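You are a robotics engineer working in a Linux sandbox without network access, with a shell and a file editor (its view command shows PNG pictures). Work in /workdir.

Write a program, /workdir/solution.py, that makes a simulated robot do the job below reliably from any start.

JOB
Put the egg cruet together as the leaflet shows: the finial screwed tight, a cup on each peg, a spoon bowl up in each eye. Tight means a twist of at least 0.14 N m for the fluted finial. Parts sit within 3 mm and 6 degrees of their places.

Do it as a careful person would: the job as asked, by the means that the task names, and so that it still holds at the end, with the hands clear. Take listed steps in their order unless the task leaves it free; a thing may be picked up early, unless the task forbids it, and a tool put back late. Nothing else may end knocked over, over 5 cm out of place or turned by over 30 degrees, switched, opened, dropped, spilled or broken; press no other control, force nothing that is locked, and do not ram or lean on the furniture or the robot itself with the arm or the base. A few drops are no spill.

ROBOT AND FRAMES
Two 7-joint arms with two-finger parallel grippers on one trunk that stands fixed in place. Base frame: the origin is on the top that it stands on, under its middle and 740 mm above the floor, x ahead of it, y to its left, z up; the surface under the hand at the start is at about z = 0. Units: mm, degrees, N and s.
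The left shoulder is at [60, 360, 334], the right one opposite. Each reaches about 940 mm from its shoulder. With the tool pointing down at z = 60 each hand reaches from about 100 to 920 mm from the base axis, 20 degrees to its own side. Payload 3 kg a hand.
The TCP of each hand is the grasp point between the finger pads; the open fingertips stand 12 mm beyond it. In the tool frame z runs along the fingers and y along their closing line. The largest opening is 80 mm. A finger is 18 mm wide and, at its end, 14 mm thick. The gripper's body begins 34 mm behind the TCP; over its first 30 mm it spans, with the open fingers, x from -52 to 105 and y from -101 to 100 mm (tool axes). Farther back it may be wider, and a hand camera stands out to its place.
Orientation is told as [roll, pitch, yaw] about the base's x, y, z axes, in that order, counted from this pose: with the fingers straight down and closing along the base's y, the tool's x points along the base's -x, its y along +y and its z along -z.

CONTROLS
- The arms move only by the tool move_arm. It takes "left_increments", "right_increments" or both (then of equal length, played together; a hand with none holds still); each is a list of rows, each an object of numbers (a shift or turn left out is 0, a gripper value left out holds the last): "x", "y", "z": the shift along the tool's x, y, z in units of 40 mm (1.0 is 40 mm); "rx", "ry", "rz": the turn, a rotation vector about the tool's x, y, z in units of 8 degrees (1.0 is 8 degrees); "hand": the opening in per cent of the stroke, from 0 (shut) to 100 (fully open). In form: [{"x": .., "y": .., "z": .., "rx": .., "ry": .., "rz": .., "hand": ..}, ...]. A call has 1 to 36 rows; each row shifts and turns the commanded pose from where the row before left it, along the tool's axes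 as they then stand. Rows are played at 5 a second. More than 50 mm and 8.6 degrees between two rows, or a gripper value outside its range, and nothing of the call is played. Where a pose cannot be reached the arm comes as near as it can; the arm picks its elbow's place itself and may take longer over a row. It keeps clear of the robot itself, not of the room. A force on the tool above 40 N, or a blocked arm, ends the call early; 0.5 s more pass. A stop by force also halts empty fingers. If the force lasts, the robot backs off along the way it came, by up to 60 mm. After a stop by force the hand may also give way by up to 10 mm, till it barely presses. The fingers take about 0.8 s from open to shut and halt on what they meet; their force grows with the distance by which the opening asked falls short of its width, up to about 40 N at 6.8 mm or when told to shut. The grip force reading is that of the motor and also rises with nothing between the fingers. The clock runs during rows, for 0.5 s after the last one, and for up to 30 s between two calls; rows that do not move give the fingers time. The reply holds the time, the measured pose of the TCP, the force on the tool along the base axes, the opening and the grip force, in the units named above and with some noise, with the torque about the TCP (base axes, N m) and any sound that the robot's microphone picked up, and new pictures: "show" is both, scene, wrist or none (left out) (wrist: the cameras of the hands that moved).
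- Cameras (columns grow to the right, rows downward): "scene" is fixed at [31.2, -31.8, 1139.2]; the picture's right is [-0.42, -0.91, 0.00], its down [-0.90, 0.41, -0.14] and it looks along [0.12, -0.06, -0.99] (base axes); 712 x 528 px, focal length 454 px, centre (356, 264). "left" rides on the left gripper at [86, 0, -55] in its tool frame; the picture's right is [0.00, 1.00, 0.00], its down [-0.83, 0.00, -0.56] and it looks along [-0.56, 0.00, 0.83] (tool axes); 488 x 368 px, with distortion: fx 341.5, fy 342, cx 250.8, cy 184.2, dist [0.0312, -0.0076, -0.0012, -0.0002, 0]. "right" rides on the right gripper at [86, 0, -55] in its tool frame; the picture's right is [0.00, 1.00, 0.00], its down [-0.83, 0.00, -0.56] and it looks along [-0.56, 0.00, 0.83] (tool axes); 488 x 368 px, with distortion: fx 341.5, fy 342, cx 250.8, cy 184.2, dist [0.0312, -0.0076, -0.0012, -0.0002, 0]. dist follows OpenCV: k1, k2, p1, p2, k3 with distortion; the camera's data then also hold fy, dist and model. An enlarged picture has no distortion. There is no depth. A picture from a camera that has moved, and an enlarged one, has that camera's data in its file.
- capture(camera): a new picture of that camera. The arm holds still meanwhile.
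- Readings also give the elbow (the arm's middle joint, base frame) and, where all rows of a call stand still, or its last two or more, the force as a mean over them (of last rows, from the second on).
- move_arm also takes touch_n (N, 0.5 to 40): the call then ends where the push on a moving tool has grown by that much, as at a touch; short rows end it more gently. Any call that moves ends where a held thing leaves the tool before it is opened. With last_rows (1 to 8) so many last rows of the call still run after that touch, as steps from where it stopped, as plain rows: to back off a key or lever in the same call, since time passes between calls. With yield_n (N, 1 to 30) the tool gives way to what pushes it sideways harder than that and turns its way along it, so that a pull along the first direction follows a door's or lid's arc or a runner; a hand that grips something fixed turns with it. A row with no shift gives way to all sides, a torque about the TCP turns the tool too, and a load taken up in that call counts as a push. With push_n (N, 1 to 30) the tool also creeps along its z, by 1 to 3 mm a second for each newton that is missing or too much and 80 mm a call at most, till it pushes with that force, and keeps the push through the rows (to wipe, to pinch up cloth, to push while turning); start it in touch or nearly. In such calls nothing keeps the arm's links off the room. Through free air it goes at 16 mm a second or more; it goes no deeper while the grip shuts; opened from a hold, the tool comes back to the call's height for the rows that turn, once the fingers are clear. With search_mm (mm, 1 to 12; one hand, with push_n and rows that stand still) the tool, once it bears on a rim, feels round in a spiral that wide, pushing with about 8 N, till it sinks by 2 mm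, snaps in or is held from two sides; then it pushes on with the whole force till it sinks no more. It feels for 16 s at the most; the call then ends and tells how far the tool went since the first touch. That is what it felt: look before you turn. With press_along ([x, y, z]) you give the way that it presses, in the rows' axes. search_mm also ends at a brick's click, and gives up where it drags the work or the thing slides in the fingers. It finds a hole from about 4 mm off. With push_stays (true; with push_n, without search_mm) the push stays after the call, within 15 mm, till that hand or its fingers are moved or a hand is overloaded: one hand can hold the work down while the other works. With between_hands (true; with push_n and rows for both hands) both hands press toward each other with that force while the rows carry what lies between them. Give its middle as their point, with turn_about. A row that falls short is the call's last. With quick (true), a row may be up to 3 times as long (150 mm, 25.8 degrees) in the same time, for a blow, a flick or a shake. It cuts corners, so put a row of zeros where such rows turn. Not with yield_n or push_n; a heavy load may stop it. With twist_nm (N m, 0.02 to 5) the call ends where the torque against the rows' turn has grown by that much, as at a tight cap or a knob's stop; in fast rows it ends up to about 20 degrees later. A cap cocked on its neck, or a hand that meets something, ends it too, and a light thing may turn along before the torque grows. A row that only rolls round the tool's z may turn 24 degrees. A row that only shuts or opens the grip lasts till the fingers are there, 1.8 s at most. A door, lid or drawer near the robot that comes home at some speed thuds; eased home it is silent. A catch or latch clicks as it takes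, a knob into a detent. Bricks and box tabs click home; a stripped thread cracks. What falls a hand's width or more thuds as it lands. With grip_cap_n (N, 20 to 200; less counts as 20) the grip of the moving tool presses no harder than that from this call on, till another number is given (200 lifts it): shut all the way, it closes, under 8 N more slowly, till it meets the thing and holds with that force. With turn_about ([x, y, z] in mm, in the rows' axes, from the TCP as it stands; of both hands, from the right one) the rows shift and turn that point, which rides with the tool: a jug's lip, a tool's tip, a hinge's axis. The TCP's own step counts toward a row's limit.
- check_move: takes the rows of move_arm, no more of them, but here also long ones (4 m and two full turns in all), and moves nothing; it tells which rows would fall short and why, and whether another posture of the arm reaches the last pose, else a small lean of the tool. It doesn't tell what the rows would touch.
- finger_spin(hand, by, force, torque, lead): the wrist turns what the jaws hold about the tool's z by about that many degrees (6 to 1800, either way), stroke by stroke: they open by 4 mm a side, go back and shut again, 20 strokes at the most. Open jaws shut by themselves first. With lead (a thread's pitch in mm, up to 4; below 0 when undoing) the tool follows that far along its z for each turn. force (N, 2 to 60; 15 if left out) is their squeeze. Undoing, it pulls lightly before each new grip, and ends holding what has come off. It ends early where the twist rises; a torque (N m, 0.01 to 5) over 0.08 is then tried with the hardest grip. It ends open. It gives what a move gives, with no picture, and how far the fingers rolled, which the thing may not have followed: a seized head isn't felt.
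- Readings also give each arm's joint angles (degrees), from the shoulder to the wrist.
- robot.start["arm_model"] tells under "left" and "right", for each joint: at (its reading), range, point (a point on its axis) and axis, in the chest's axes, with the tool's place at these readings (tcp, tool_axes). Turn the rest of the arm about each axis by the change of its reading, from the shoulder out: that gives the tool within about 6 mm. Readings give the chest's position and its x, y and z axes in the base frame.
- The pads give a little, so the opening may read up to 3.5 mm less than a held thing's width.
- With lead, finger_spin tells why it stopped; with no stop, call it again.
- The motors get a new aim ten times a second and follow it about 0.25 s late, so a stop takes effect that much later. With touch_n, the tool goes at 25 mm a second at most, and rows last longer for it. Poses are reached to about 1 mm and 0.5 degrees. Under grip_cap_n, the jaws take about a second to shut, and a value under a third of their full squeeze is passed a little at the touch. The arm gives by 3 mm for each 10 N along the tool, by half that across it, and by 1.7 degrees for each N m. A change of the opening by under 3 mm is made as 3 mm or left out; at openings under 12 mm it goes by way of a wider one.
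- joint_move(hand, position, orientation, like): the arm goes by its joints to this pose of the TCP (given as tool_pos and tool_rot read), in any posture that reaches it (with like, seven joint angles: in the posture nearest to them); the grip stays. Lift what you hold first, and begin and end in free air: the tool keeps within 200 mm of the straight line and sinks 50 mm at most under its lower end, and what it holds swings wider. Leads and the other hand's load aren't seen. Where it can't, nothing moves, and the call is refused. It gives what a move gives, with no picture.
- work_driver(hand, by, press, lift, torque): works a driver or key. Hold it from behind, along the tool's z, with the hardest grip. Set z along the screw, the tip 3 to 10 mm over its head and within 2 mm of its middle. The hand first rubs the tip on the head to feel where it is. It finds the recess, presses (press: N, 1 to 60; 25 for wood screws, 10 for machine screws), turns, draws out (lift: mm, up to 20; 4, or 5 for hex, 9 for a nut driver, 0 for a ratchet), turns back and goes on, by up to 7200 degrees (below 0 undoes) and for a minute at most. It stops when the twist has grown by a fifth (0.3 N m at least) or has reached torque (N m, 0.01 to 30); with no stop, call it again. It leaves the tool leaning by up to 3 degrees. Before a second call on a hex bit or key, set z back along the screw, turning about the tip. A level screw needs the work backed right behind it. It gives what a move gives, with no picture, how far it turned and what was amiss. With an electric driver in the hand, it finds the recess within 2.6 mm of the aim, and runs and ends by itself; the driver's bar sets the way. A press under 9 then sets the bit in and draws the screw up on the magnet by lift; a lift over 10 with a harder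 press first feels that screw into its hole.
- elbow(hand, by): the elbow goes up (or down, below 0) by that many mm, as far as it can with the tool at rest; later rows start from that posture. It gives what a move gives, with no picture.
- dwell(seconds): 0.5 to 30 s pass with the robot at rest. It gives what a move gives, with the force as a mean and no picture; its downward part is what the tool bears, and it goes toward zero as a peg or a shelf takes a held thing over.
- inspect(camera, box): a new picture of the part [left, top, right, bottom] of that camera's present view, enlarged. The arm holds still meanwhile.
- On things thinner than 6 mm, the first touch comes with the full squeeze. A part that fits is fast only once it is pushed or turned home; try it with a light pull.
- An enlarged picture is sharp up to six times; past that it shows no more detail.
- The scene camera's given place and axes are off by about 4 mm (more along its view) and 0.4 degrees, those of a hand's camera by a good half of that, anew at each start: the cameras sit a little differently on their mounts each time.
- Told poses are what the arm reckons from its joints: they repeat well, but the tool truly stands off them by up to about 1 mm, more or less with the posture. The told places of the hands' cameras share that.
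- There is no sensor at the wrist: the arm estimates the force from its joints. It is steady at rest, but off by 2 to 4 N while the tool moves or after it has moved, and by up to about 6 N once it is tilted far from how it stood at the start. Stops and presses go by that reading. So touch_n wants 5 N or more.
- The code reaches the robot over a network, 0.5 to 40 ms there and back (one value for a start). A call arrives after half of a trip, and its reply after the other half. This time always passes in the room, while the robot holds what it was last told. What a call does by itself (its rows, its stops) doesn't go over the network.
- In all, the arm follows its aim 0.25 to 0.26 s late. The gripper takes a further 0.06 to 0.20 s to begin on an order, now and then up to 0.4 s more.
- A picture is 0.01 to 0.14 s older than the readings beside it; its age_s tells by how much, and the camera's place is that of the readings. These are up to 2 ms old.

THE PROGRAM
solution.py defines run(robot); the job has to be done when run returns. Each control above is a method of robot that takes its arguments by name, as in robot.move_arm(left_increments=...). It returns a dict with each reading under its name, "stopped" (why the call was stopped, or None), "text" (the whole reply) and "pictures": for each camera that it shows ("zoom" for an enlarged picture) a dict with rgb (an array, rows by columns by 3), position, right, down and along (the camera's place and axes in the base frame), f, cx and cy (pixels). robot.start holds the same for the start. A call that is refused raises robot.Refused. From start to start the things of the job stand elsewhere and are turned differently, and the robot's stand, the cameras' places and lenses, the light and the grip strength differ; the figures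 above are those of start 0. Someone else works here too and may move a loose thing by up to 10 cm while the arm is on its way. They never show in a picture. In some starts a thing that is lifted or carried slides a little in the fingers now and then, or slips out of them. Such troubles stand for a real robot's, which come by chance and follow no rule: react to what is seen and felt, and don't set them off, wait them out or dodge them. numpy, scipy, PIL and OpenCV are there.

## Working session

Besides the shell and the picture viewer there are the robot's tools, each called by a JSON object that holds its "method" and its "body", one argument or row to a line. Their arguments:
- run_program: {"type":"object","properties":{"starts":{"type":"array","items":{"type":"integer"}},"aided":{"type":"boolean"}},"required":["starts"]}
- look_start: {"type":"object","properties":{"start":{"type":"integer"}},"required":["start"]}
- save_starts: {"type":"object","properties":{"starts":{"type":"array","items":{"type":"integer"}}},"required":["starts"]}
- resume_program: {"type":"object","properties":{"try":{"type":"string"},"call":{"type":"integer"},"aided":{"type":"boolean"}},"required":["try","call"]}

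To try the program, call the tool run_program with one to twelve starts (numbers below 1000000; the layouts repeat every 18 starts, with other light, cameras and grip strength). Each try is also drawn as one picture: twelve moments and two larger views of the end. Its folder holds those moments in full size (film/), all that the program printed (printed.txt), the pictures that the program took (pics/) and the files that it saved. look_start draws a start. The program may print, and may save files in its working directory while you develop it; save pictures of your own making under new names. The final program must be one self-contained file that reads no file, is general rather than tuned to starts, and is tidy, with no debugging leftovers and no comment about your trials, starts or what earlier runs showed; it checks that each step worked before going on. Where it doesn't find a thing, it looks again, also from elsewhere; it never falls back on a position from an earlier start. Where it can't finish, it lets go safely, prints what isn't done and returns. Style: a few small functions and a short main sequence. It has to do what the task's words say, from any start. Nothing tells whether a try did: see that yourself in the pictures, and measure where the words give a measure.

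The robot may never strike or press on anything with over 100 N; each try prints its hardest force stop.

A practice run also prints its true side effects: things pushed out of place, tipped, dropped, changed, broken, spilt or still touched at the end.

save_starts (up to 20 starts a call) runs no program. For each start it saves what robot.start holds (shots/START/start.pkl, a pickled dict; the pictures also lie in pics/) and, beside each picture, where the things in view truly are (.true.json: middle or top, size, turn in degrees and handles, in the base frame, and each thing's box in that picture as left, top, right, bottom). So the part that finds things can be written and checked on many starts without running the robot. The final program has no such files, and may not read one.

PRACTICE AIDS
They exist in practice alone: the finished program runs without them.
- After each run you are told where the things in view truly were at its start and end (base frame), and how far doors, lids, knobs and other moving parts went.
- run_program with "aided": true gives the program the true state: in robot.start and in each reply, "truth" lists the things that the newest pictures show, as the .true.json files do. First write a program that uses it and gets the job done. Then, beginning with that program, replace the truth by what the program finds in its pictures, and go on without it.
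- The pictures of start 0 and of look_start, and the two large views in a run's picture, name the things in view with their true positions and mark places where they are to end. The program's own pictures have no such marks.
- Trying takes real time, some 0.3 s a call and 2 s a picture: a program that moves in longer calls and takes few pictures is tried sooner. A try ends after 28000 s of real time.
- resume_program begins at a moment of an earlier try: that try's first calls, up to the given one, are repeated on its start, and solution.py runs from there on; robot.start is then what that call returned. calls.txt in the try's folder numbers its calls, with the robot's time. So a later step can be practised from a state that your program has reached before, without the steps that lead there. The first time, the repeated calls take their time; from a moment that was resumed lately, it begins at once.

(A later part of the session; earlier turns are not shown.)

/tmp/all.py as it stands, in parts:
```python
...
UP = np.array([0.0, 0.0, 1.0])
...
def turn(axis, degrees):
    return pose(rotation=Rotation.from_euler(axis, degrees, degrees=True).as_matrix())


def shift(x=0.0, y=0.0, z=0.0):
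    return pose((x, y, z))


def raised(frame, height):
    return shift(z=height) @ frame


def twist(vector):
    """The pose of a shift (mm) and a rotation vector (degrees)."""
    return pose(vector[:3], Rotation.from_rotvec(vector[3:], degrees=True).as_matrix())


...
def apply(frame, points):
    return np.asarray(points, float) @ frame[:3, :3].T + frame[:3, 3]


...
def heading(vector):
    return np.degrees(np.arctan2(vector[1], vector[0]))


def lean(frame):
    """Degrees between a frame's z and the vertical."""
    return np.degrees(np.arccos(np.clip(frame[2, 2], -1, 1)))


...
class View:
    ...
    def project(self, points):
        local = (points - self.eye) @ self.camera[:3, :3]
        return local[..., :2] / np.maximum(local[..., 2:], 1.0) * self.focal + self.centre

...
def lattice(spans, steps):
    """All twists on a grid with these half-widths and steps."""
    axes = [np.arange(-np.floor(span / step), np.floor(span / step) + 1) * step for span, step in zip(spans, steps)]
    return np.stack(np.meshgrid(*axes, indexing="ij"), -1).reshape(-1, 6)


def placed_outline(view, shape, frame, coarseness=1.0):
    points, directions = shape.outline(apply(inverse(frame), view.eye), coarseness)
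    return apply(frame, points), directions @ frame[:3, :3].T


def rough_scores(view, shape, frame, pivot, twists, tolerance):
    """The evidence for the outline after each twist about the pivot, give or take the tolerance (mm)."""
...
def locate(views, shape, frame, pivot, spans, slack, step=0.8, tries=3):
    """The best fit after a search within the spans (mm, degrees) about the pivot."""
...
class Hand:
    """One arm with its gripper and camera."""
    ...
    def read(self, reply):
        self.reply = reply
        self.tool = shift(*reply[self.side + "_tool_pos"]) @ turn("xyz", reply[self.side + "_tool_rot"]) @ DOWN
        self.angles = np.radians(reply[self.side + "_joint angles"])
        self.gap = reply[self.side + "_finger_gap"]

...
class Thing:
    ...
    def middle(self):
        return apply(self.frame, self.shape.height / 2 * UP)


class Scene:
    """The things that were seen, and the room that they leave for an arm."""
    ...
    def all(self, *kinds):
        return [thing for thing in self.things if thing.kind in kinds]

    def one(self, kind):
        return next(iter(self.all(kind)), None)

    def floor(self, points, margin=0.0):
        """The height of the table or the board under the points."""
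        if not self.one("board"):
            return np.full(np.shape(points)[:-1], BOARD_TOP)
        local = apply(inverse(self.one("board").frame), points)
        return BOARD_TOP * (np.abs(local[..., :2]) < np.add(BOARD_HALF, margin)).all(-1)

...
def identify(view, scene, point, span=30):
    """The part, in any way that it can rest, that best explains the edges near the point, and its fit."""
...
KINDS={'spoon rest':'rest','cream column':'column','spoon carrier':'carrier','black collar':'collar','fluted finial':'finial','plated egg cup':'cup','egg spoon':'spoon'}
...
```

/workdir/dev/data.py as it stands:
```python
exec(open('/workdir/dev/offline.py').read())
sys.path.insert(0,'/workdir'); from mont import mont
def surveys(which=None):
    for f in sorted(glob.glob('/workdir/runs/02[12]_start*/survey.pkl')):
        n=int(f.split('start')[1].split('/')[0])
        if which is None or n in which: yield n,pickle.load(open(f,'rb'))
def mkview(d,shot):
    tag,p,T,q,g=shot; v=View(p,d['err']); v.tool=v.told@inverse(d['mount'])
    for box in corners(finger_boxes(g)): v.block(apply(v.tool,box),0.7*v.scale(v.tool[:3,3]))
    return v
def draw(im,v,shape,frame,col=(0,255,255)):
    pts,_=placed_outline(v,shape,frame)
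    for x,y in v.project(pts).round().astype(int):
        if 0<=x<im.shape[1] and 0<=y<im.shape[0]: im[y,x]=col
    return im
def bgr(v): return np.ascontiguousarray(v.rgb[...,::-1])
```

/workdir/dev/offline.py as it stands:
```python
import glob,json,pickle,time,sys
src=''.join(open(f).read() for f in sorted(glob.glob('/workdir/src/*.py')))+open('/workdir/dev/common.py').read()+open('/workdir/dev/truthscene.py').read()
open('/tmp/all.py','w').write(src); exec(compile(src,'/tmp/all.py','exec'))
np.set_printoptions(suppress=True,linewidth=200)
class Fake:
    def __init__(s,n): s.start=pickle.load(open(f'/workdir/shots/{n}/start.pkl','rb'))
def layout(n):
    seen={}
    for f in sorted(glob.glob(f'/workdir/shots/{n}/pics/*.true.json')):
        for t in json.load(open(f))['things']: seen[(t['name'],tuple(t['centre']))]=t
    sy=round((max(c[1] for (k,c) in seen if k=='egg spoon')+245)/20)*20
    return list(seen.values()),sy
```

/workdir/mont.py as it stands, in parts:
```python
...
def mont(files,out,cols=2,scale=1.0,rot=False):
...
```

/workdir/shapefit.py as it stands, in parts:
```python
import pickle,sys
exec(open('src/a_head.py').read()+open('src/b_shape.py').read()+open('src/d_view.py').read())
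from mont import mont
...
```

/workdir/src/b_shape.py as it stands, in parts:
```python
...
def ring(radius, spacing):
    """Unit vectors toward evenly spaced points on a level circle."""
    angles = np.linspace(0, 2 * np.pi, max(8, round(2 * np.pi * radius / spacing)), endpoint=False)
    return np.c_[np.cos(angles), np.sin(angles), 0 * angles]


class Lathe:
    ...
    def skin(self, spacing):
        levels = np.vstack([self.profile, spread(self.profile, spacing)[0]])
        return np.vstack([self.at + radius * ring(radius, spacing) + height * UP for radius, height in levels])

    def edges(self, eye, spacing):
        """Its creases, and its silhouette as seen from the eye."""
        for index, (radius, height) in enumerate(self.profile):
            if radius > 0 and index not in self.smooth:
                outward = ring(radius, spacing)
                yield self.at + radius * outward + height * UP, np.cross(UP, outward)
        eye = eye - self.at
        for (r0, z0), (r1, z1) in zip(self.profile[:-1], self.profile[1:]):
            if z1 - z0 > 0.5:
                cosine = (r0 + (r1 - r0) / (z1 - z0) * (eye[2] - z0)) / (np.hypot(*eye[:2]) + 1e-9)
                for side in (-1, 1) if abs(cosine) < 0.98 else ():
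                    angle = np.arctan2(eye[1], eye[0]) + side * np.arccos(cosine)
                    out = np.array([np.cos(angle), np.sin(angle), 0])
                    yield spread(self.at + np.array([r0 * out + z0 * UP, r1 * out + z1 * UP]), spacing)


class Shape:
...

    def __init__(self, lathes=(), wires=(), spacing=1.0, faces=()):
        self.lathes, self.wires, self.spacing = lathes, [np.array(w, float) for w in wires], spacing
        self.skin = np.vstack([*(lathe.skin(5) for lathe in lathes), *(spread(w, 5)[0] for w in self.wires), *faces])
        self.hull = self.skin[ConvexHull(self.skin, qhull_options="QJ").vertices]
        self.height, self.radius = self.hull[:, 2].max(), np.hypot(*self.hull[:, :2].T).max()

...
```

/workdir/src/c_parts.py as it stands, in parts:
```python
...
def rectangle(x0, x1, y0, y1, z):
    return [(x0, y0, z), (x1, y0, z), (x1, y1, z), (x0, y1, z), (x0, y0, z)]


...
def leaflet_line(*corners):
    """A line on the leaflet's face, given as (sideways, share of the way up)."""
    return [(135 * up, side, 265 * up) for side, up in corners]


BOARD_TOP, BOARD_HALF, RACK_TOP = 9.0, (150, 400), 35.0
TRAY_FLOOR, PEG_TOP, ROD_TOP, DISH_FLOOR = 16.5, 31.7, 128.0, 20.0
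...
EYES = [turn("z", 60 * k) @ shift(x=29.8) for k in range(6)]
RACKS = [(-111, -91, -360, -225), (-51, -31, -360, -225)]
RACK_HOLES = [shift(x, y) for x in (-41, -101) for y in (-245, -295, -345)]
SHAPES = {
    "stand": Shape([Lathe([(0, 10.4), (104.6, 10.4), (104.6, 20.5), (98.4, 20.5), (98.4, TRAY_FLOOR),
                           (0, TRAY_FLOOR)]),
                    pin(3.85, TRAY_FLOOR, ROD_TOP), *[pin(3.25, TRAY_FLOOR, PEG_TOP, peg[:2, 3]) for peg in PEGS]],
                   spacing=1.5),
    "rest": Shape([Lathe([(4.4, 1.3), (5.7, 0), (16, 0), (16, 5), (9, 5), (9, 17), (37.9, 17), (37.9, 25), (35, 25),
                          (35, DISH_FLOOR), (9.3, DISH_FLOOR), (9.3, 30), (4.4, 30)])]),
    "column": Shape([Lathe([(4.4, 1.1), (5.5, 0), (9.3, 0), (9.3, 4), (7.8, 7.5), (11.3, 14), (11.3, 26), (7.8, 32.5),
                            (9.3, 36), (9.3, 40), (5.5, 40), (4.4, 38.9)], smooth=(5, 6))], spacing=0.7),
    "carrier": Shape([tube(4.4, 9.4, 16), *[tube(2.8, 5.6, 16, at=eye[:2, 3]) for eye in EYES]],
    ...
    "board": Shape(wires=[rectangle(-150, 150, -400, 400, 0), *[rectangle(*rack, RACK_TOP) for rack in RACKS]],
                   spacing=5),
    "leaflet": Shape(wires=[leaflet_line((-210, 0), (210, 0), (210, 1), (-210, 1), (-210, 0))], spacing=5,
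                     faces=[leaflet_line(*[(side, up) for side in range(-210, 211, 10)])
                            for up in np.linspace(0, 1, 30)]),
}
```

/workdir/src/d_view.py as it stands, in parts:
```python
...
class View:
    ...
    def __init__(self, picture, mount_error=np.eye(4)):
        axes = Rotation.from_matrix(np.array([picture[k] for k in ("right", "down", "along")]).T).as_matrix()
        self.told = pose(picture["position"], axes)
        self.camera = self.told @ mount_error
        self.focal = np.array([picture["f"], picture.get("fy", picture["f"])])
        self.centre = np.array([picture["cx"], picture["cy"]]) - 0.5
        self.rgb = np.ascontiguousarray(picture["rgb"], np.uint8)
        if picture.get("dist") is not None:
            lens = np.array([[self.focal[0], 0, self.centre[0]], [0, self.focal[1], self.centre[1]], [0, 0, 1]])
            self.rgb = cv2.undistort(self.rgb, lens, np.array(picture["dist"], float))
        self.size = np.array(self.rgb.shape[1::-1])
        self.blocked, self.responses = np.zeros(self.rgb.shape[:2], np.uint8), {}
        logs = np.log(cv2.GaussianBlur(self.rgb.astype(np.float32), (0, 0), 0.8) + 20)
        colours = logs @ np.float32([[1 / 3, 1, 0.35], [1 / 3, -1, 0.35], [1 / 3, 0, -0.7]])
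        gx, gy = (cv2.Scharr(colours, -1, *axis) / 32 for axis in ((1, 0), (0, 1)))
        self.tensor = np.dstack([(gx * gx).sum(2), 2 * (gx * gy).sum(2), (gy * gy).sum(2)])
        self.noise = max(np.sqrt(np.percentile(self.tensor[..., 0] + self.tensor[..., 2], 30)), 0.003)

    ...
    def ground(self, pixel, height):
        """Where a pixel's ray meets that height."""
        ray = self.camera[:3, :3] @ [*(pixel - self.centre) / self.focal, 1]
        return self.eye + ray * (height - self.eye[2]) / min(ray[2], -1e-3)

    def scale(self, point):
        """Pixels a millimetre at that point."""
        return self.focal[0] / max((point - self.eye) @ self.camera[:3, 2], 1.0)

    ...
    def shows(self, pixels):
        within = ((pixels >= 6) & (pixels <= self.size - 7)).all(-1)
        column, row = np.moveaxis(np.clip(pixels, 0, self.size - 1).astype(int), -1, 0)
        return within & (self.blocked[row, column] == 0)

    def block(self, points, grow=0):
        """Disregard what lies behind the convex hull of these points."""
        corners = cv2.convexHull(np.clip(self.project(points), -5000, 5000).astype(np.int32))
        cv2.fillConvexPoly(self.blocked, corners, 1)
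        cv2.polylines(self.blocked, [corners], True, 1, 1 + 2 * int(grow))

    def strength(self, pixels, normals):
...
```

View /workdir/v/m.png

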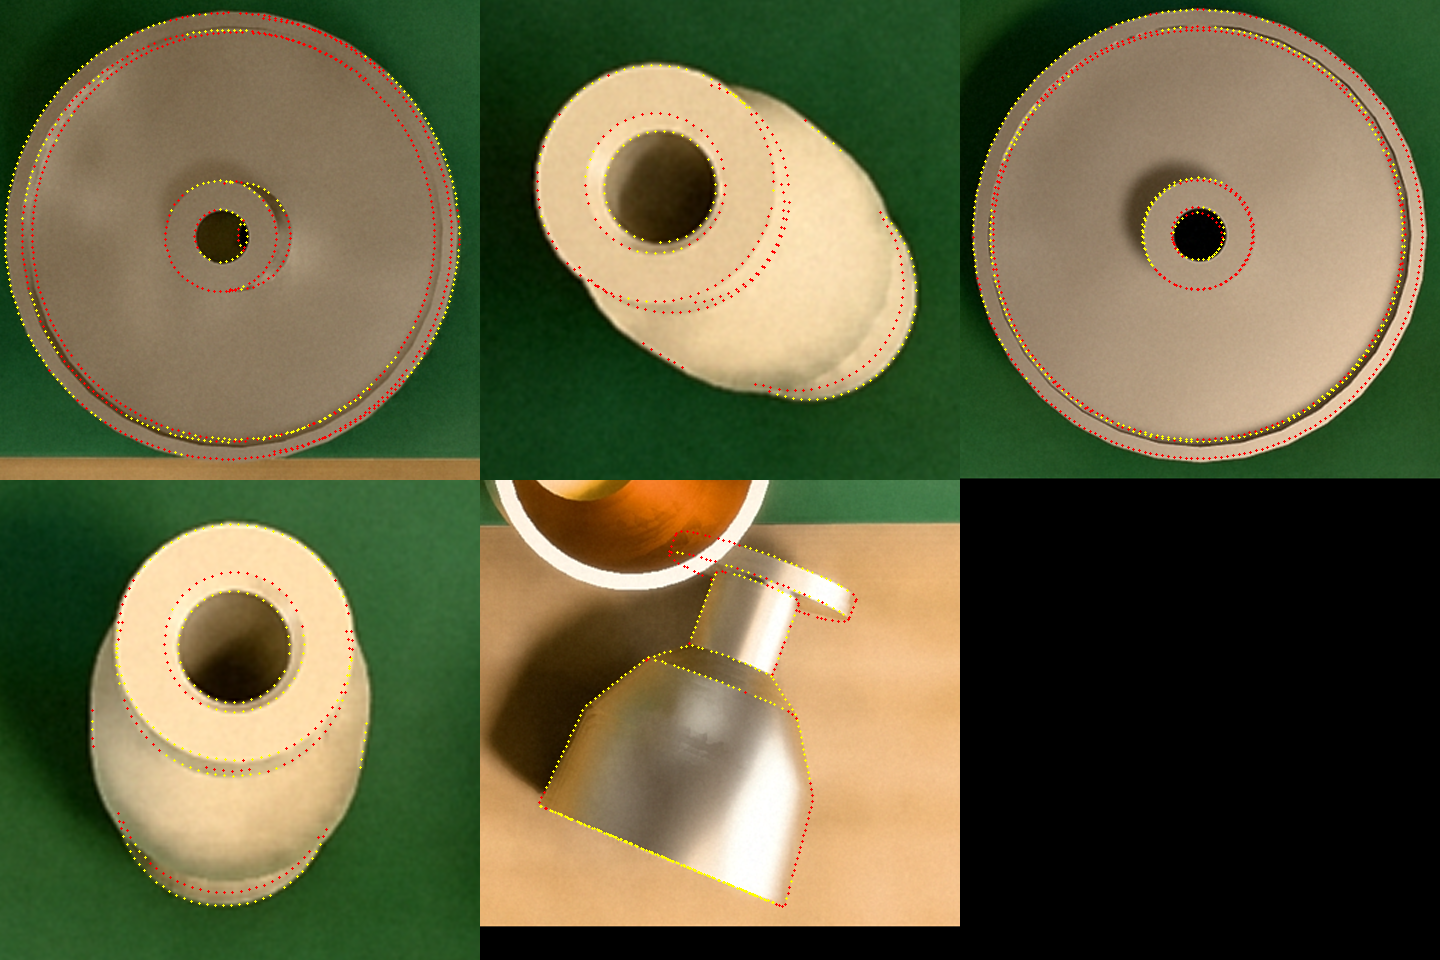

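```bash
cd /workdir && cat > /tmp/sub.py <<'E'
def sub(path,a,b):
    path='/workdir/src/'+path; s=open(path).read(); assert s.count(a)==1,(path,a,s.count(a)); open(path,'w').write(s.replace(a,b))
E
cp /tmp/sub.py dev/sub.py; python3 - <<'E'
exec(open('/workdir/dev/sub.py').read())
sub('b_shape.py','''        """Its creases, and its silhouette as seen from the eye."""
        for index, (radius, height) in enumerate(self.profile):
            if radius > 0 and index not in self.smooth:
                outward = ring(radius, spacing)
                yield self.at + radius * outward + height * UP, np.cross(UP, outward)
        eye = eye - self.at
''','''        """Its creases, and its silhouette as seen from the eye; smooth creases show only as part of that."""
        eye, sides = eye - self.at, np.roll(self.profile, -1, 0) - self.profile
        for index, (radius, height) in enumerate(self.profile):
            outward = ring(radius, spacing)
            facing = [dz * (outward @ eye - radius) > dr * (eye[2] - height) for dr, dz in sides[[index - 1, index]]]
            outward = outward[((facing[0] != facing[1]) | (index not in self.smooth)) & (radius > 0)]
            yield self.at + radius * outward + height * UP, np.cross(UP, outward)
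''')
sub('c_parts.py','''(9, 17), (37.9, 17), (37.9, 25), (35, 25),
                          (35, DISH_FLOOR), (9.3, DISH_FLOOR), (9.3, 30), (4.4, 30)])]),''','''(9, 17), (38.2, 17), (38.2, 25), (35, 25),
                          (35, DISH_FLOOR), (9.3, DISH_FLOOR), (9.3, 30), (4.4, 30)], smooth=(1, 4, 5, 6, 9, 10))]),''')
sub('c_parts.py','''(11.3, 14), (11.3, 26), (7.8, 32.5),
                            (9.3, 36), (9.3, 40), (5.5, 40), (4.4, 38.9)], smooth=(5, 6))], spacing=0.7),''','''(11.4, 14), (11.4, 26), (7.8, 32.5),
                            (9.3, 36), (9.3, 40), (5.5, 40), (4.4, 38.9)], smooth=range(1, 11))], spacing=0.7),''')
E
cat > /tmp/t4b.py <<'E'
exec(open('/workdir/dev/data.py').read())
rng=np.random.default_rng(0); R={}
for n,d in surveys(eval(sys.argv[1])):
    sc=Scene(); sc.things.append(Thing('board',d['stand']))
    for s in d['shots']:
        if s[0][0]!='zoom': continue
        t=[t for t in d['truth'] if (t['name'],tuple(t['centre']))==s[0][1]][0]; c=np.array(t['centre'])
        v=mkview(d,s); F=identify(v,sc,c+rng.uniform(-15,15,3)); rank=sorted(F,key=lambda f:-f[1].evidence); b=rank[0]
        assert b[0].kind==KINDS[t['name']],(n,t)
        R.setdefault((b[0].kind,t['tilt']>10),[]).append('e%.0f s%.2f z%.1f (%.0f)'%(b[1].evidence,b[1].share,(b[0].middle-c)[2],rank[1][1].evidence))
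for k in sorted(R): print(k,sorted(R[k],key=lambda s:s.split()[1])[:4])
E
python3 /tmp/t4b.py '(18,25,19,27)' > /tmp/o1.txt 2>&1 & python3 /tmp/t4b.py '(20,26,23)' > /tmp/o2.txt 2>&1; wait; cat /tmp/o1.txt /tmp/o2.txt
cat > /tmp/t6.py <<'E'
exec(open('/workdir/dev/data.py').read())
ims=[]
for n,d in surveys((19,26)):
    S=d['stand']; sv=[mkview(d,s) for s in d['shots'] if s[0]=='survey']
    t=[t for t in d['truth'] if 'leaflet' in t['name']][0]; L=shift(*t['centre'][:2])@turn('z',t['yaw']+90)@shift(x=-97); print(t['centre'],t['size'] if 'size' in t else t.keys())
    for v in (sv[0],sv[5],sv[7]):
        im=bgr(v)
        for sh,F in [('board',S),('leaflet',L),('stand',S)]+[('spoon',S@h) for h in RACK_HOLES]:
            pts,_=placed_outline(v,SHAPES[sh],F,2 if sh in('spoon','stand') else 1)
            for x,y in v.project(pts).round().astype(int):
                if 0<=x<488 and 0<=y<368: im[y,x]=(255,0,255)
        ims.append(im)
mont(ims,'/workdir/v/m.png',3,1.1)
E
python3 /tmp/t6.py
```

```text
('carrier', False) ['e429 s0.78 z-0.3 (49)', 'e457 s0.80 z-0.3 (45)', 'e467 s0.82 z-0.4 (48)', 'e487 s0.84 z-0.3 (52)']
('collar', False) ['e82 s0.83 z-0.0 (-6)', 'e86 s0.85 z0.0 (6)', 'e87 s0.86 z0.1 (13)', 'e90 s0.88 z0.0 (-2)']
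('column', False) ['e61 s0.69 z0.3 (1)', 'e64 s0.72 z0.3 (-1)', 'e69 s0.73 z0.3 (0)', 'e68 s0.76 z0.3 (6)']
('cup', False) ['e177 s0.74 z-0.8 (-5)', 'e191 s0.77 z-1.1 (0)', 'e179 s0.78 z-0.7 (4)', 'e186 s0.78 z-0.8 (-3)']
('cup', True) ['e148 s0.68 z-4.0 (21)', 'e174 s0.74 z-3.8 (20)', 'e186 s0.76 z-3.1 (26)', 'e155 s0.78 z-1.6 (46)']
('finial', True) ['e70 s0.69 z-2.0 (44)', 'e65 s0.82 z-0.2 (13)']
('rest', False) ['e129 s0.55 z1.0 (8)', 'e153 s0.58 z1.4 (8)', 'e174 s0.62 z1.4 (10)', 'e214 s0.66 z1.4 (25)']
('carrier', False) ['e405 s0.75 z-0.2 (42)', 'e406 s0.76 z-0.0 (34)', 'e408 s0.76 z-0.2 (36)']
('collar', False) ['e73 s0.78 z0.1 (10)', 'e75 s0.79 z0.2 (9)', 'e82 s0.83 z-0.0 (1)']
('column', False) ['e40 s0.57 z0.4 (2)', 'e67 s0.75 z0.3 (14)', 'e71 s0.76 z0.3 (1)']
('cup', False) ['e178 s0.74 z-0.9 (-7)', 'e194 s0.77 z-0.6 (-11)', 'e199 s0.77 z-1.1 (-8)', 'e181 s0.77 z-0.4 (14)']
('cup', True) ['e157 s0.72 z-2.1 (-5)', 'e161 s0.78 z-1.9 (18)']
('rest', False) ['e95 s0.49 z1.2 (33)', 'e204 s0.68 z2.2 (7)', 'e214 s0.69 z2.2 (12)']Traceback (most recent call last):
  File "/tmp/t6.py", line 5, in <module>
    t=[t for t in d['truth'] if 'leaflet' in t['name']][0]; L=shift(*t['centre'][:2])@turn('z',t['yaw']+90)@shift(x=-97); print(t['centre'],t['size'] if 'size' in t else t.keys())
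      ~~~~~~~~~~~~~~~~~~~~~~~~~~~~~~~~~~~~~~~~~~~~~~~~~^^^
IndexError: list index out of range
```

View /workdir/v/m.png

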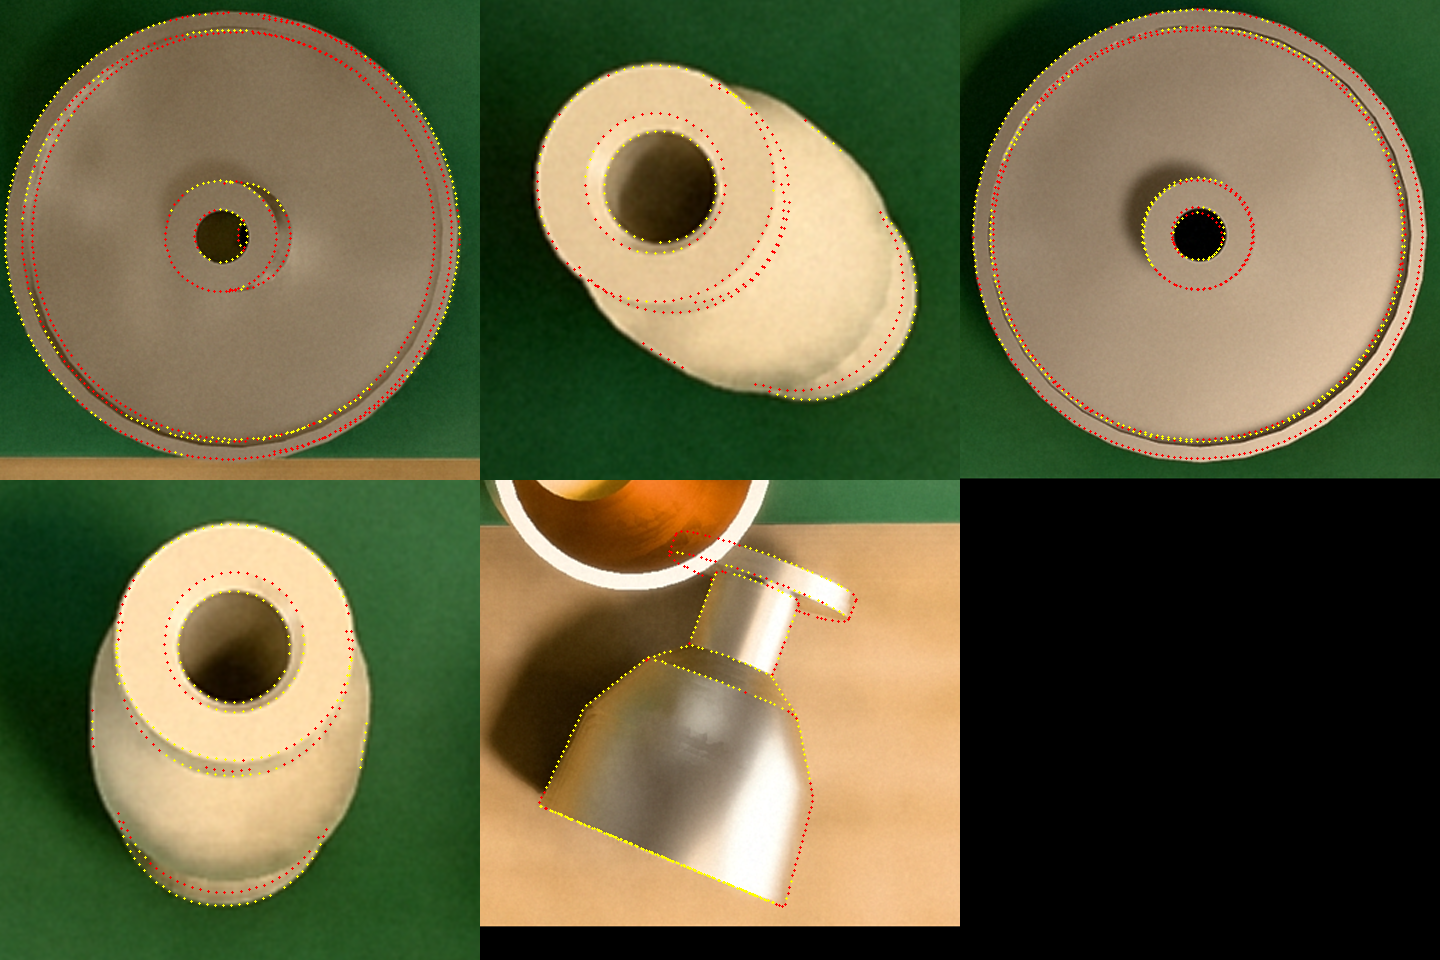

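```bash
cd /workdir && sed -i "s/t=\[t for t in d\['truth'\] if 'leaflet' in t\['name'\]\]\[0\]/t=[t for t in d['truth']+layout(n-18)[0] if 'leaflet' in t['name']][0]/; s/surveys((19,26))/surveys((23,26))/" /tmp/t6.py && python3 /tmp/t6.py
```

```text
Traceback (most recent call last):
  File "/tmp/t6.py", line 5, in <module>
    t=[t for t in d['truth']+layout(n-18)[0] if 'leaflet' in t['name']][0]; L=shift(*t['centre'][:2])@turn('z',t['yaw']+90)@shift(x=-97); print(t['centre'],t['size'] if 'size' in t else t.keys())
      ~~~~~~~~~~~~~~~~~~~~~~~~~~~~~~~~~~~~~~~~~~~~~~~~~~~~~~~~~~~~~~~~~^^^
IndexError: list index out of range
```

View /workdir/v/m.png

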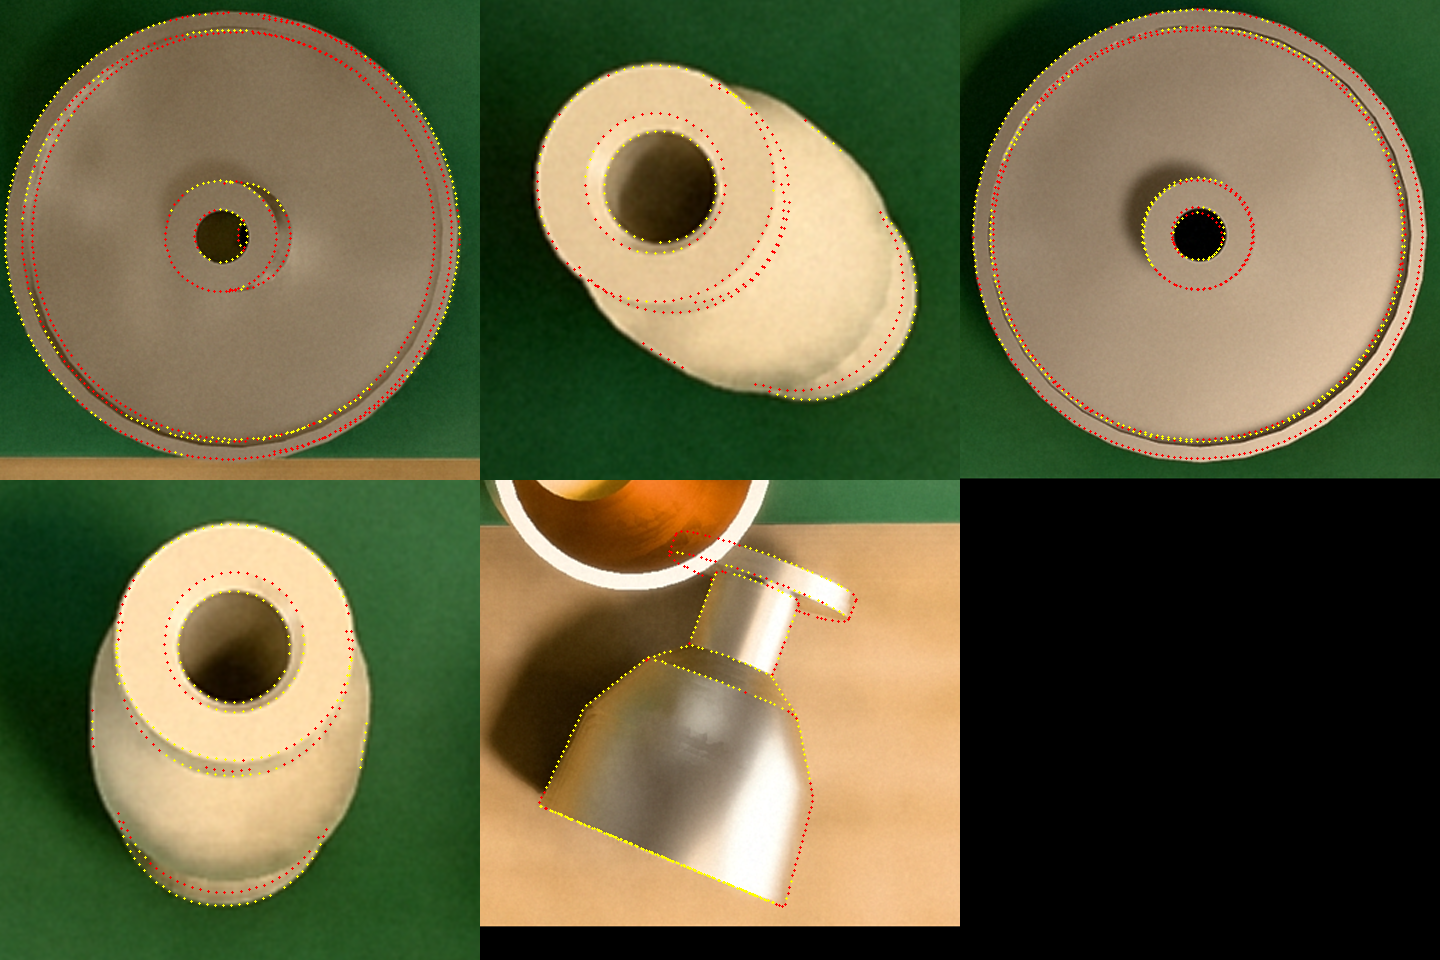

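```bash
cd /workdir && python3 - <<'E'
s=open('/tmp/t6.py').read().split('\n')
s[4]="    x,y,a={23:(630,-20,0),26:(628,-56,2)}[n]; L=shift(x,y)@turn('z',a)@shift(x=-97)"
open('/tmp/t6.py','w').write('\n'.join(s))
E
rm v/m.png; python3 /tmp/t6.py; ls v/m.png
```

```text
v/m.png
```

View /workdir/v/m.png

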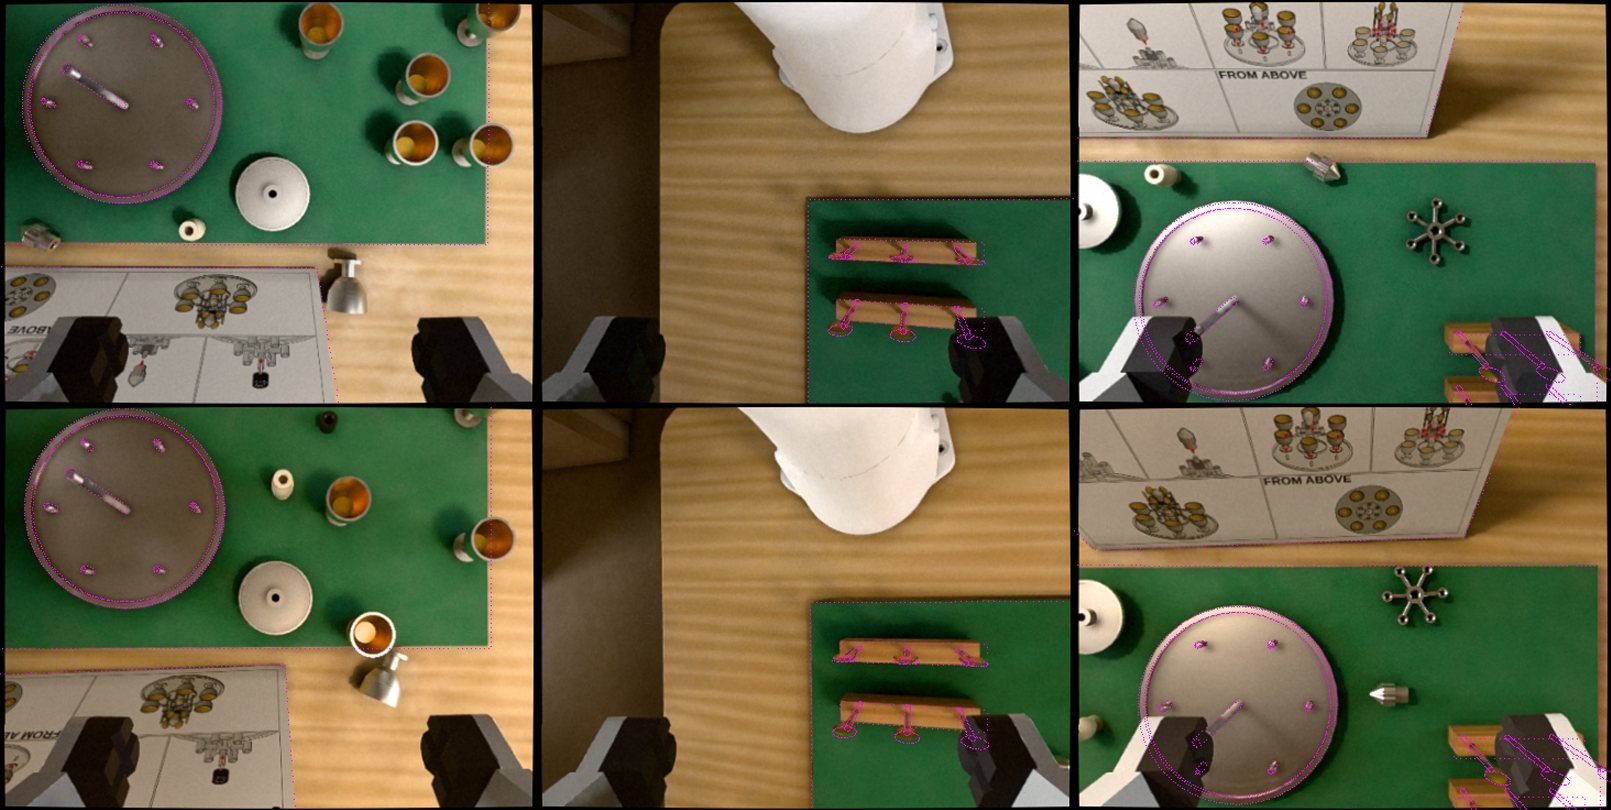

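```bash
cd /workdir && python3 - <<'E'
exec(open('/workdir/dev/sub.py').read())
sub('c_parts.py','RACKS = [(-111, -91, -360, -225), (-51, -31, -360, -225)]','RACKS = [(-111, -91, -360, -230), (-51, -31, -360, -230)]')
sub('d_view.py','''            self.rgb = cv2.undistort(self.rgb, lens, np.array(picture["dist"], float))
        self.size = np.array(self.rgb.shape[1::-1])
''','''            maps = cv2.initUndistortRectifyMap(lens, np.array(picture["dist"], float), None, lens, self.size, cv2.CV_32F)
            self.rgb = cv2.remap(self.rgb, *maps, cv2.INTER_LINEAR, borderMode=cv2.BORDER_REPLICATE)
''')
sub('d_view.py','''        if picture.get("dist") is not None:''','''        self.size = np.array(self.rgb.shape[1::-1])
        if picture.get("dist") is not None:''')
sub('d_view.py','''        corners = cv2.convexHull(np.clip(self.project(points), -5000, 5000).astype(np.int32))
        cv2.fillConvexPoly(self.blocked, corners, 1)
        cv2.polylines(self.blocked, [corners], True, 1, 1 + 2 * int(grow))
''','''        points = points[(points - self.eye) @ self.camera[:3, 2] > 10]
        if len(points):
            corners = cv2.convexHull(np.clip(self.project(points), -5000, 5000).astype(np.int32))
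            cv2.fillConvexPoly(self.blocked, corners, 1)
            cv2.polylines(self.blocked, [corners], True, 1, 1 + 2 * int(grow))

    def busiest(self, window):
        """The pixel round which the most sharp edges run in all directions, and how many do."""
        energy = self.tensor[..., 0] + self.tensor[..., 2]
        sharp = self.tensor * ((energy > 0.09 ** 2) * (self.blocked == 0) / (energy + 1e-9))[..., None]
        xx, xy, yy = np.moveaxis(cv2.GaussianBlur(sharp, (0, 0), window, borderType=cv2.BORDER_CONSTANT), -1, 0)
        least = (xx + yy - np.hypot(xx - yy, xy)) * (self.blocked == 0)
        return np.array(np.unravel_index(least.argmax(), least.shape)[::-1]), least.max()
''')
sub('d_view.py','''(pixels >= 6) & (pixels <= self.size - 7)''','''(pixels >= 4) & (pixels <= self.size - 5)''')
E
cat > src/i_find.py <<'E'


# ---------------------------------------------------------------- finding things

COUNTS = {"rest": 1, "column": 1, "carrier": 1, "collar": 1, "finial": 1, "cup": 6, "spoon": 6}
RESTING = {"rest": (0,), "column": (0, 90), "carrier": (0,), "collar": (0, 90), "finial": (0, 90), "cup": (0, 83, 180)}
LEAST_SHARE = {"rest": 0.43, "column": 0.48, "carrier": 0.55, "collar": 0.55, "finial": 0.55, "cup": 0.5}
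SEARCHED = np.add(BOARD_HALF, (170, 150))


def resting(kind, tilt):
    """The frame of a part that rests on z = 0 with that tilt and its middle over the origin."""
    frame = turn("y", tilt) @ shift(z=-SHAPES[kind].height / 2)
    return raised(frame, -apply(frame, SHAPES[kind].hull)[:, 2].min())


def hide(view, things, grow=2.0):
    """Disregard these things, with a margin (mm), in the view."""
    for thing in things:
        for piece in thing.shape.pieces:
            view.block(apply(thing.frame, piece), grow * view.scale(thing.middle))


def hide_surroundings(view, scene, hands):
    """Disregard the robot, the board's corners, the stand, the leaflet and what lies far from the board."""
    for foot, radius in [((0, 0, 0), 68)] + [(hand.chain.shoulder * [1, 1, 0], 92) for hand in hands]:
        view.block(np.vstack([foot + (radius - 0.05 * z) * ring(radius, 20) + z * UP for z in range(0, 350, 40)]))
    board = scene.one("board").frame
    for x, y in product((-1, 1), repeat=2):
        view.block(apply(board, 12 * ring(12, 10) + (x * BOARD_HALF[0], y * BOARD_HALF[1], -4)))
    for side, axis in product((-1, 1), range(2)):
        beyond = lattice((1500, 1500, 0, 0, 0, 0), [50] * 6)[:, :3]
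        beyond[:, axis] = side * (np.abs(beyond[:, axis]) + SEARCHED[axis])
        view.block(apply(board, beyond))
    hide(view, scene.all("board", "stand", "leaflet"), 5)


def refit(views, thing, span, step=0.8):
    """Fit a loose part anew within the span (mm) of where it was thought to be."""
    lying = 30 < lean(thing.frame) < 150
    pivot = shift(*thing.middle) @ turn("z", heading(thing.frame[:, 2]) * lying)
    swing = 8 if lying or thing.kind == "carrier" else 0
    slack = (30, 30, 0.3, 0, 3, 20) if lying else (30, 30, 0.1, 0, 0, 3 * swing)
    return locate(views, thing.shape, thing.frame, pivot, (span, span, 0, 0, 0, swing), slack, step, 2)


def right_tone(view, thing):
    """Whether the black collar looks dark, and the cream column light."""
    columns, rows = np.clip(view.project(apply(thing.frame, thing.shape.skin)), 0, view.size - 1).astype(int).T
    tone = np.median(view.rgb[rows, columns].max(1)) / np.median(view.rgb.max(2))
    return {"collar": tone < 0.85, "column": tone > 0.85}.get(thing.kind, True)


def identify(view, scene, point, span=30):
    """The part, in any way that it can rest, that best explains the edges near the point; or None."""
    twists, guesses = lattice((span, span, 0, 0, 0, 0), [2] * 6), []
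    pivot = shift(*point[:2], scene.floor(point))
    for kind, tilt in [(kind, tilt) for kind in RESTING for tilt in RESTING[kind]]:
        yaws = range(0, 360, 12) if tilt % 180 else range(0, 60, 6) if kind == "carrier" else (0,)
        frames = [pivot @ turn("z", yaw) @ resting(kind, tilt) for yaw in yaws]
        scores = np.array([rough_scores(view, SHAPES[kind], frame, pivot, twists, 1.5) for frame in frames])
        which, where = np.unravel_index(scores.argmax(), scores.shape)
        guesses.append((scores.max(), Thing(kind, twist(twists[where]) @ frames[which])))
    best, most = None, 22
    for _, thing in sorted(guesses, key=lambda guess: -guess[0])[:6]:
        height = thing.middle[2] + scene.floor(thing.middle) - pivot[2, 3]
        thing.frame = shift(*view.ground(view.project(thing.middle), height) - thing.middle) @ thing.frame
        fit = refit([view], thing, 2.5)
        thing.frame = fit.frame
        if fit.evidence > most and fit.shown > 0.6 and fit.share > LEAST_SHARE[thing.kind] and right_tone(view, thing):
            best, most = thing, fit.evidence
    return best
E
python3 - <<'E'
exec(open('/workdir/dev/sub.py').read())
sub('b_shape.py','''spacing=1.0, faces=()):''','''spacing=1.0, faces=(), pieces=None):''')
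sub('b_shape.py','''        self.height, self.radius = self.hull''','''        self.pieces = pieces or [lathe.skin(5) for lathe in lathes] + self.wires
        self.height, self.radius = self.hull''')
sub('c_parts.py','''                   spacing=5),
    "leaflet"''','''                   spacing=5, pieces=[rectangle(*rack, 0) + rectangle(*rack, RACK_TOP) for rack in RACKS]),
    "leaflet"''')
sub('c_parts.py','''for up in np.linspace(0, 1, 30)]),''','''for up in np.linspace(0, 1, 30)],
                     pieces=[rectangle(0, 195, -210, 210, 0) + leaflet_line((-210, 1), (210, 1))]),''')
E
cat > /tmp/t7.py <<'E'
exec(open('/workdir/dev/data.py').read())
false=[]; true={}
for n,d in surveys():
    class R: start=d['start']
    H=[Hand(R,s) for s in('left','right')]; S=d['stand']; sc=Scene(); sc.things+=[Thing('board',S),Thing('stand',S)]+[Thing('spoon',S@h) for h in RACK_HOLES]
    sv=[mkview(d,s) for s in d['shots'] if s[0]=='survey']; t0=time.time()
    L=S@shift(210,0,-9); f=locate([sv[0],sv[7]],SHAPES['leaflet'],L,L,(90,150,0,0,0,15),(50,50,0.1,0.3,0.5,10),6,4); sc.things.append(Thing('leaflet',f.frame))
    print(n,'leaflet',apply(f.frame,(97,0,0)).round(),round(heading(f.frame[:,0]),1),round(f.share,2),round(time.time()-t0,1))
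    T=[t for t in d['truth'] if t['name'] in KINDS and 'egg spoon'!=t['name']]
    for k,v in enumerate(sv):
        hide_surroundings(v,sc,H); hide(v,sc.all('spoon'),3)
        for _ in range(20):
            px,val=v.busiest(8*v.scale(v.ground(v.size/2,15)))
            if val<0.015: break
            p=v.ground(px,25); near=min(T,key=lambda t:np.linalg.norm(v.project(np.array(t['centre']))-px)); c=np.array(near['centre']); dist=np.linalg.norm(v.project(c)-px)/v.scale(c); kind=KINDS[near['name']]
            r=np.hypot(SHAPES[kind].radius,SHAPES[kind].height/2)
            if dist<r+2:
                true.setdefault((n,kind,tuple(c)),[]).append((round(float(val),2),round(dist))); v.block(c+r*ring(r,5)*.85,8); v.block(c+SHAPES[kind].hull-[0,0,SHAPES[kind].height/2],4)
            else: false.append((round(float(val),3),n,k,p[:2].round().tolist())); v.block(p+15*ring(15,5))
    for t in T:
        if (n,KINDS[t['name']],tuple(t['centre'])) not in true: print('missed',t['name'],t['centre'])
print('weakest true',sorted((max(v),k[:2]) for k,v in true.items())[:8]); print('dists',sorted((max(v)[1],k[1]) for k,v in true.items())[-6:])
print(len(false),[sum(f[0]>x for f in false) for x in(.02,.03,.04,.06,.08)],sorted(false)[::-1][:25])
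E
python3 /tmp/t7.py
```

```text
18 leaflet [ 632. -113.   -2.] 1.7 0.89 0.6
19 leaflet [629. -96.  -2.] 2.5 0.86 0.6
20 leaflet [ 630. -121.   -2.] -0.1 0.83 0.6
23 leaflet [631. -21.  -1.] -0.1 0.84 0.7
25 leaflet [ 629. -120.   -2.] -0.1 0.86 0.7
26 leaflet [629. -56.  -1.] 1.9 0.82 0.6
27 leaflet [ 630. -121.   -2.] -0.2 0.86 0.6
weakest true [((0.31, 10), (20, 'cup')), ((0.33, 22), (19, 'cup')), ((0.34, 2), (27, 'rest')), ((0.36, 2), (20, 'rest')), ((0.39, 3), (25, 'rest')), ((0.39, 4), (19, 'rest')), ((0.41, 3), (18, 'rest')), ((0.41, 23), (25, 'cup'))]
dists [(27, 'cup'), (27, 'cup'), (29, 'cup'), (29, 'cup'), (31, 'cup'), (35, 'cup')]
678 [607, 493, 414, 337, 301] [(0.646, 19, 7, [352.0, -287.0]), (0.623, 19, 6, [356.0, -291.0]), (0.602, 19, 4, [350.0, -278.0]), (0.584, 23, 7, [486.0, -134.0]), (0.581, 25, 7, [519.0, 140.0]), (0.568, 27, 6, [370.0, -346.0]), (0.535, 20, 0, [475.0, -26.0]), (0.529, 26, 7, [364.0, -201.0]), (0.494, 19, 6, [356.0, -270.0]), (0.488, 20, 7, [499.0, -55.0]), (0.488, 20, 7, [473.0, -28.0]), (0.484, 19, 5, [353.0, -290.0]), (0.478, 23, 0, [493.0, -128.0]), (0.459, 26, 4, [320.0, 128.0]), (0.458, 27, 5, [361.0, -340.0]), (0.438, 20, 0, [498.0, -14.0]), (0.43, 26, 4, [360.0, -200.0]), (0.415, 27, 7, [367.0, -337.0]), (0.412, 20, 7, [499.0, -21.0]), (0.411, 18, 4, [209.0, -432.0]), (0.407, 26, 4, [360.0, -170.0]), (0.402, 18, 2, [210.0, 130.0]), (0.399, 27, 2, [282.0, 133.0]), (0.394, 18, 3, [209.0, -150.0]), (0.391, 26, 7, [365.0, -171.0])]
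```

```bash
cd /workdir && cat > /tmp/t8.py <<'E'
exec(open('/workdir/dev/data.py').read())
ims=[]
for n,d in surveys((18,)):
    class R: start=d['start']
    H=[Hand(R,s) for s in('left','right')]; S=d['stand']; sc=Scene(); sc.things+=[Thing('board',S),Thing('stand',S)]+[Thing('spoon',S@h) for h in RACK_HOLES]
    sv=[mkview(d,s) for s in d['shots'] if s[0]=='survey']
    L=S@shift(210,0,-9); f=locate([sv[0],sv[7]],SHAPES['leaflet'],L,L,(90,150,0,0,0,15),(50,50,0.1,0.3,0.5,10),6,4); sc.things.append(Thing('leaflet',f.frame))
    for k,v in enumerate(sv):
        hide_surroundings(v,sc,H); hide(v,sc.all('spoon'),3); im=bgr(v); im[v.blocked>0]=im[v.blocked>0]//2+np.uint8([60,0,0])
        for _ in range(20):
            px,val=v.busiest(8*v.scale(v.ground(v.size/2,15)))
            if val<0.1: break
            p=v.ground(px,25); v.block(p+35*ring(15,5)); cv2.putText(im,'%.2f'%val,(int(px[0]),int(px[1])),0,0.5,(0,0,255),2); cv2.circle(im,(int(px[0]),int(px[1])),2,(255,255,0),-1)
        ims.append(im)
mont(ims,'/workdir/v/m.png',4,0.8)
E
rm v/m.png; python3 /tmp/t8.py
```

```text
(no output)
```

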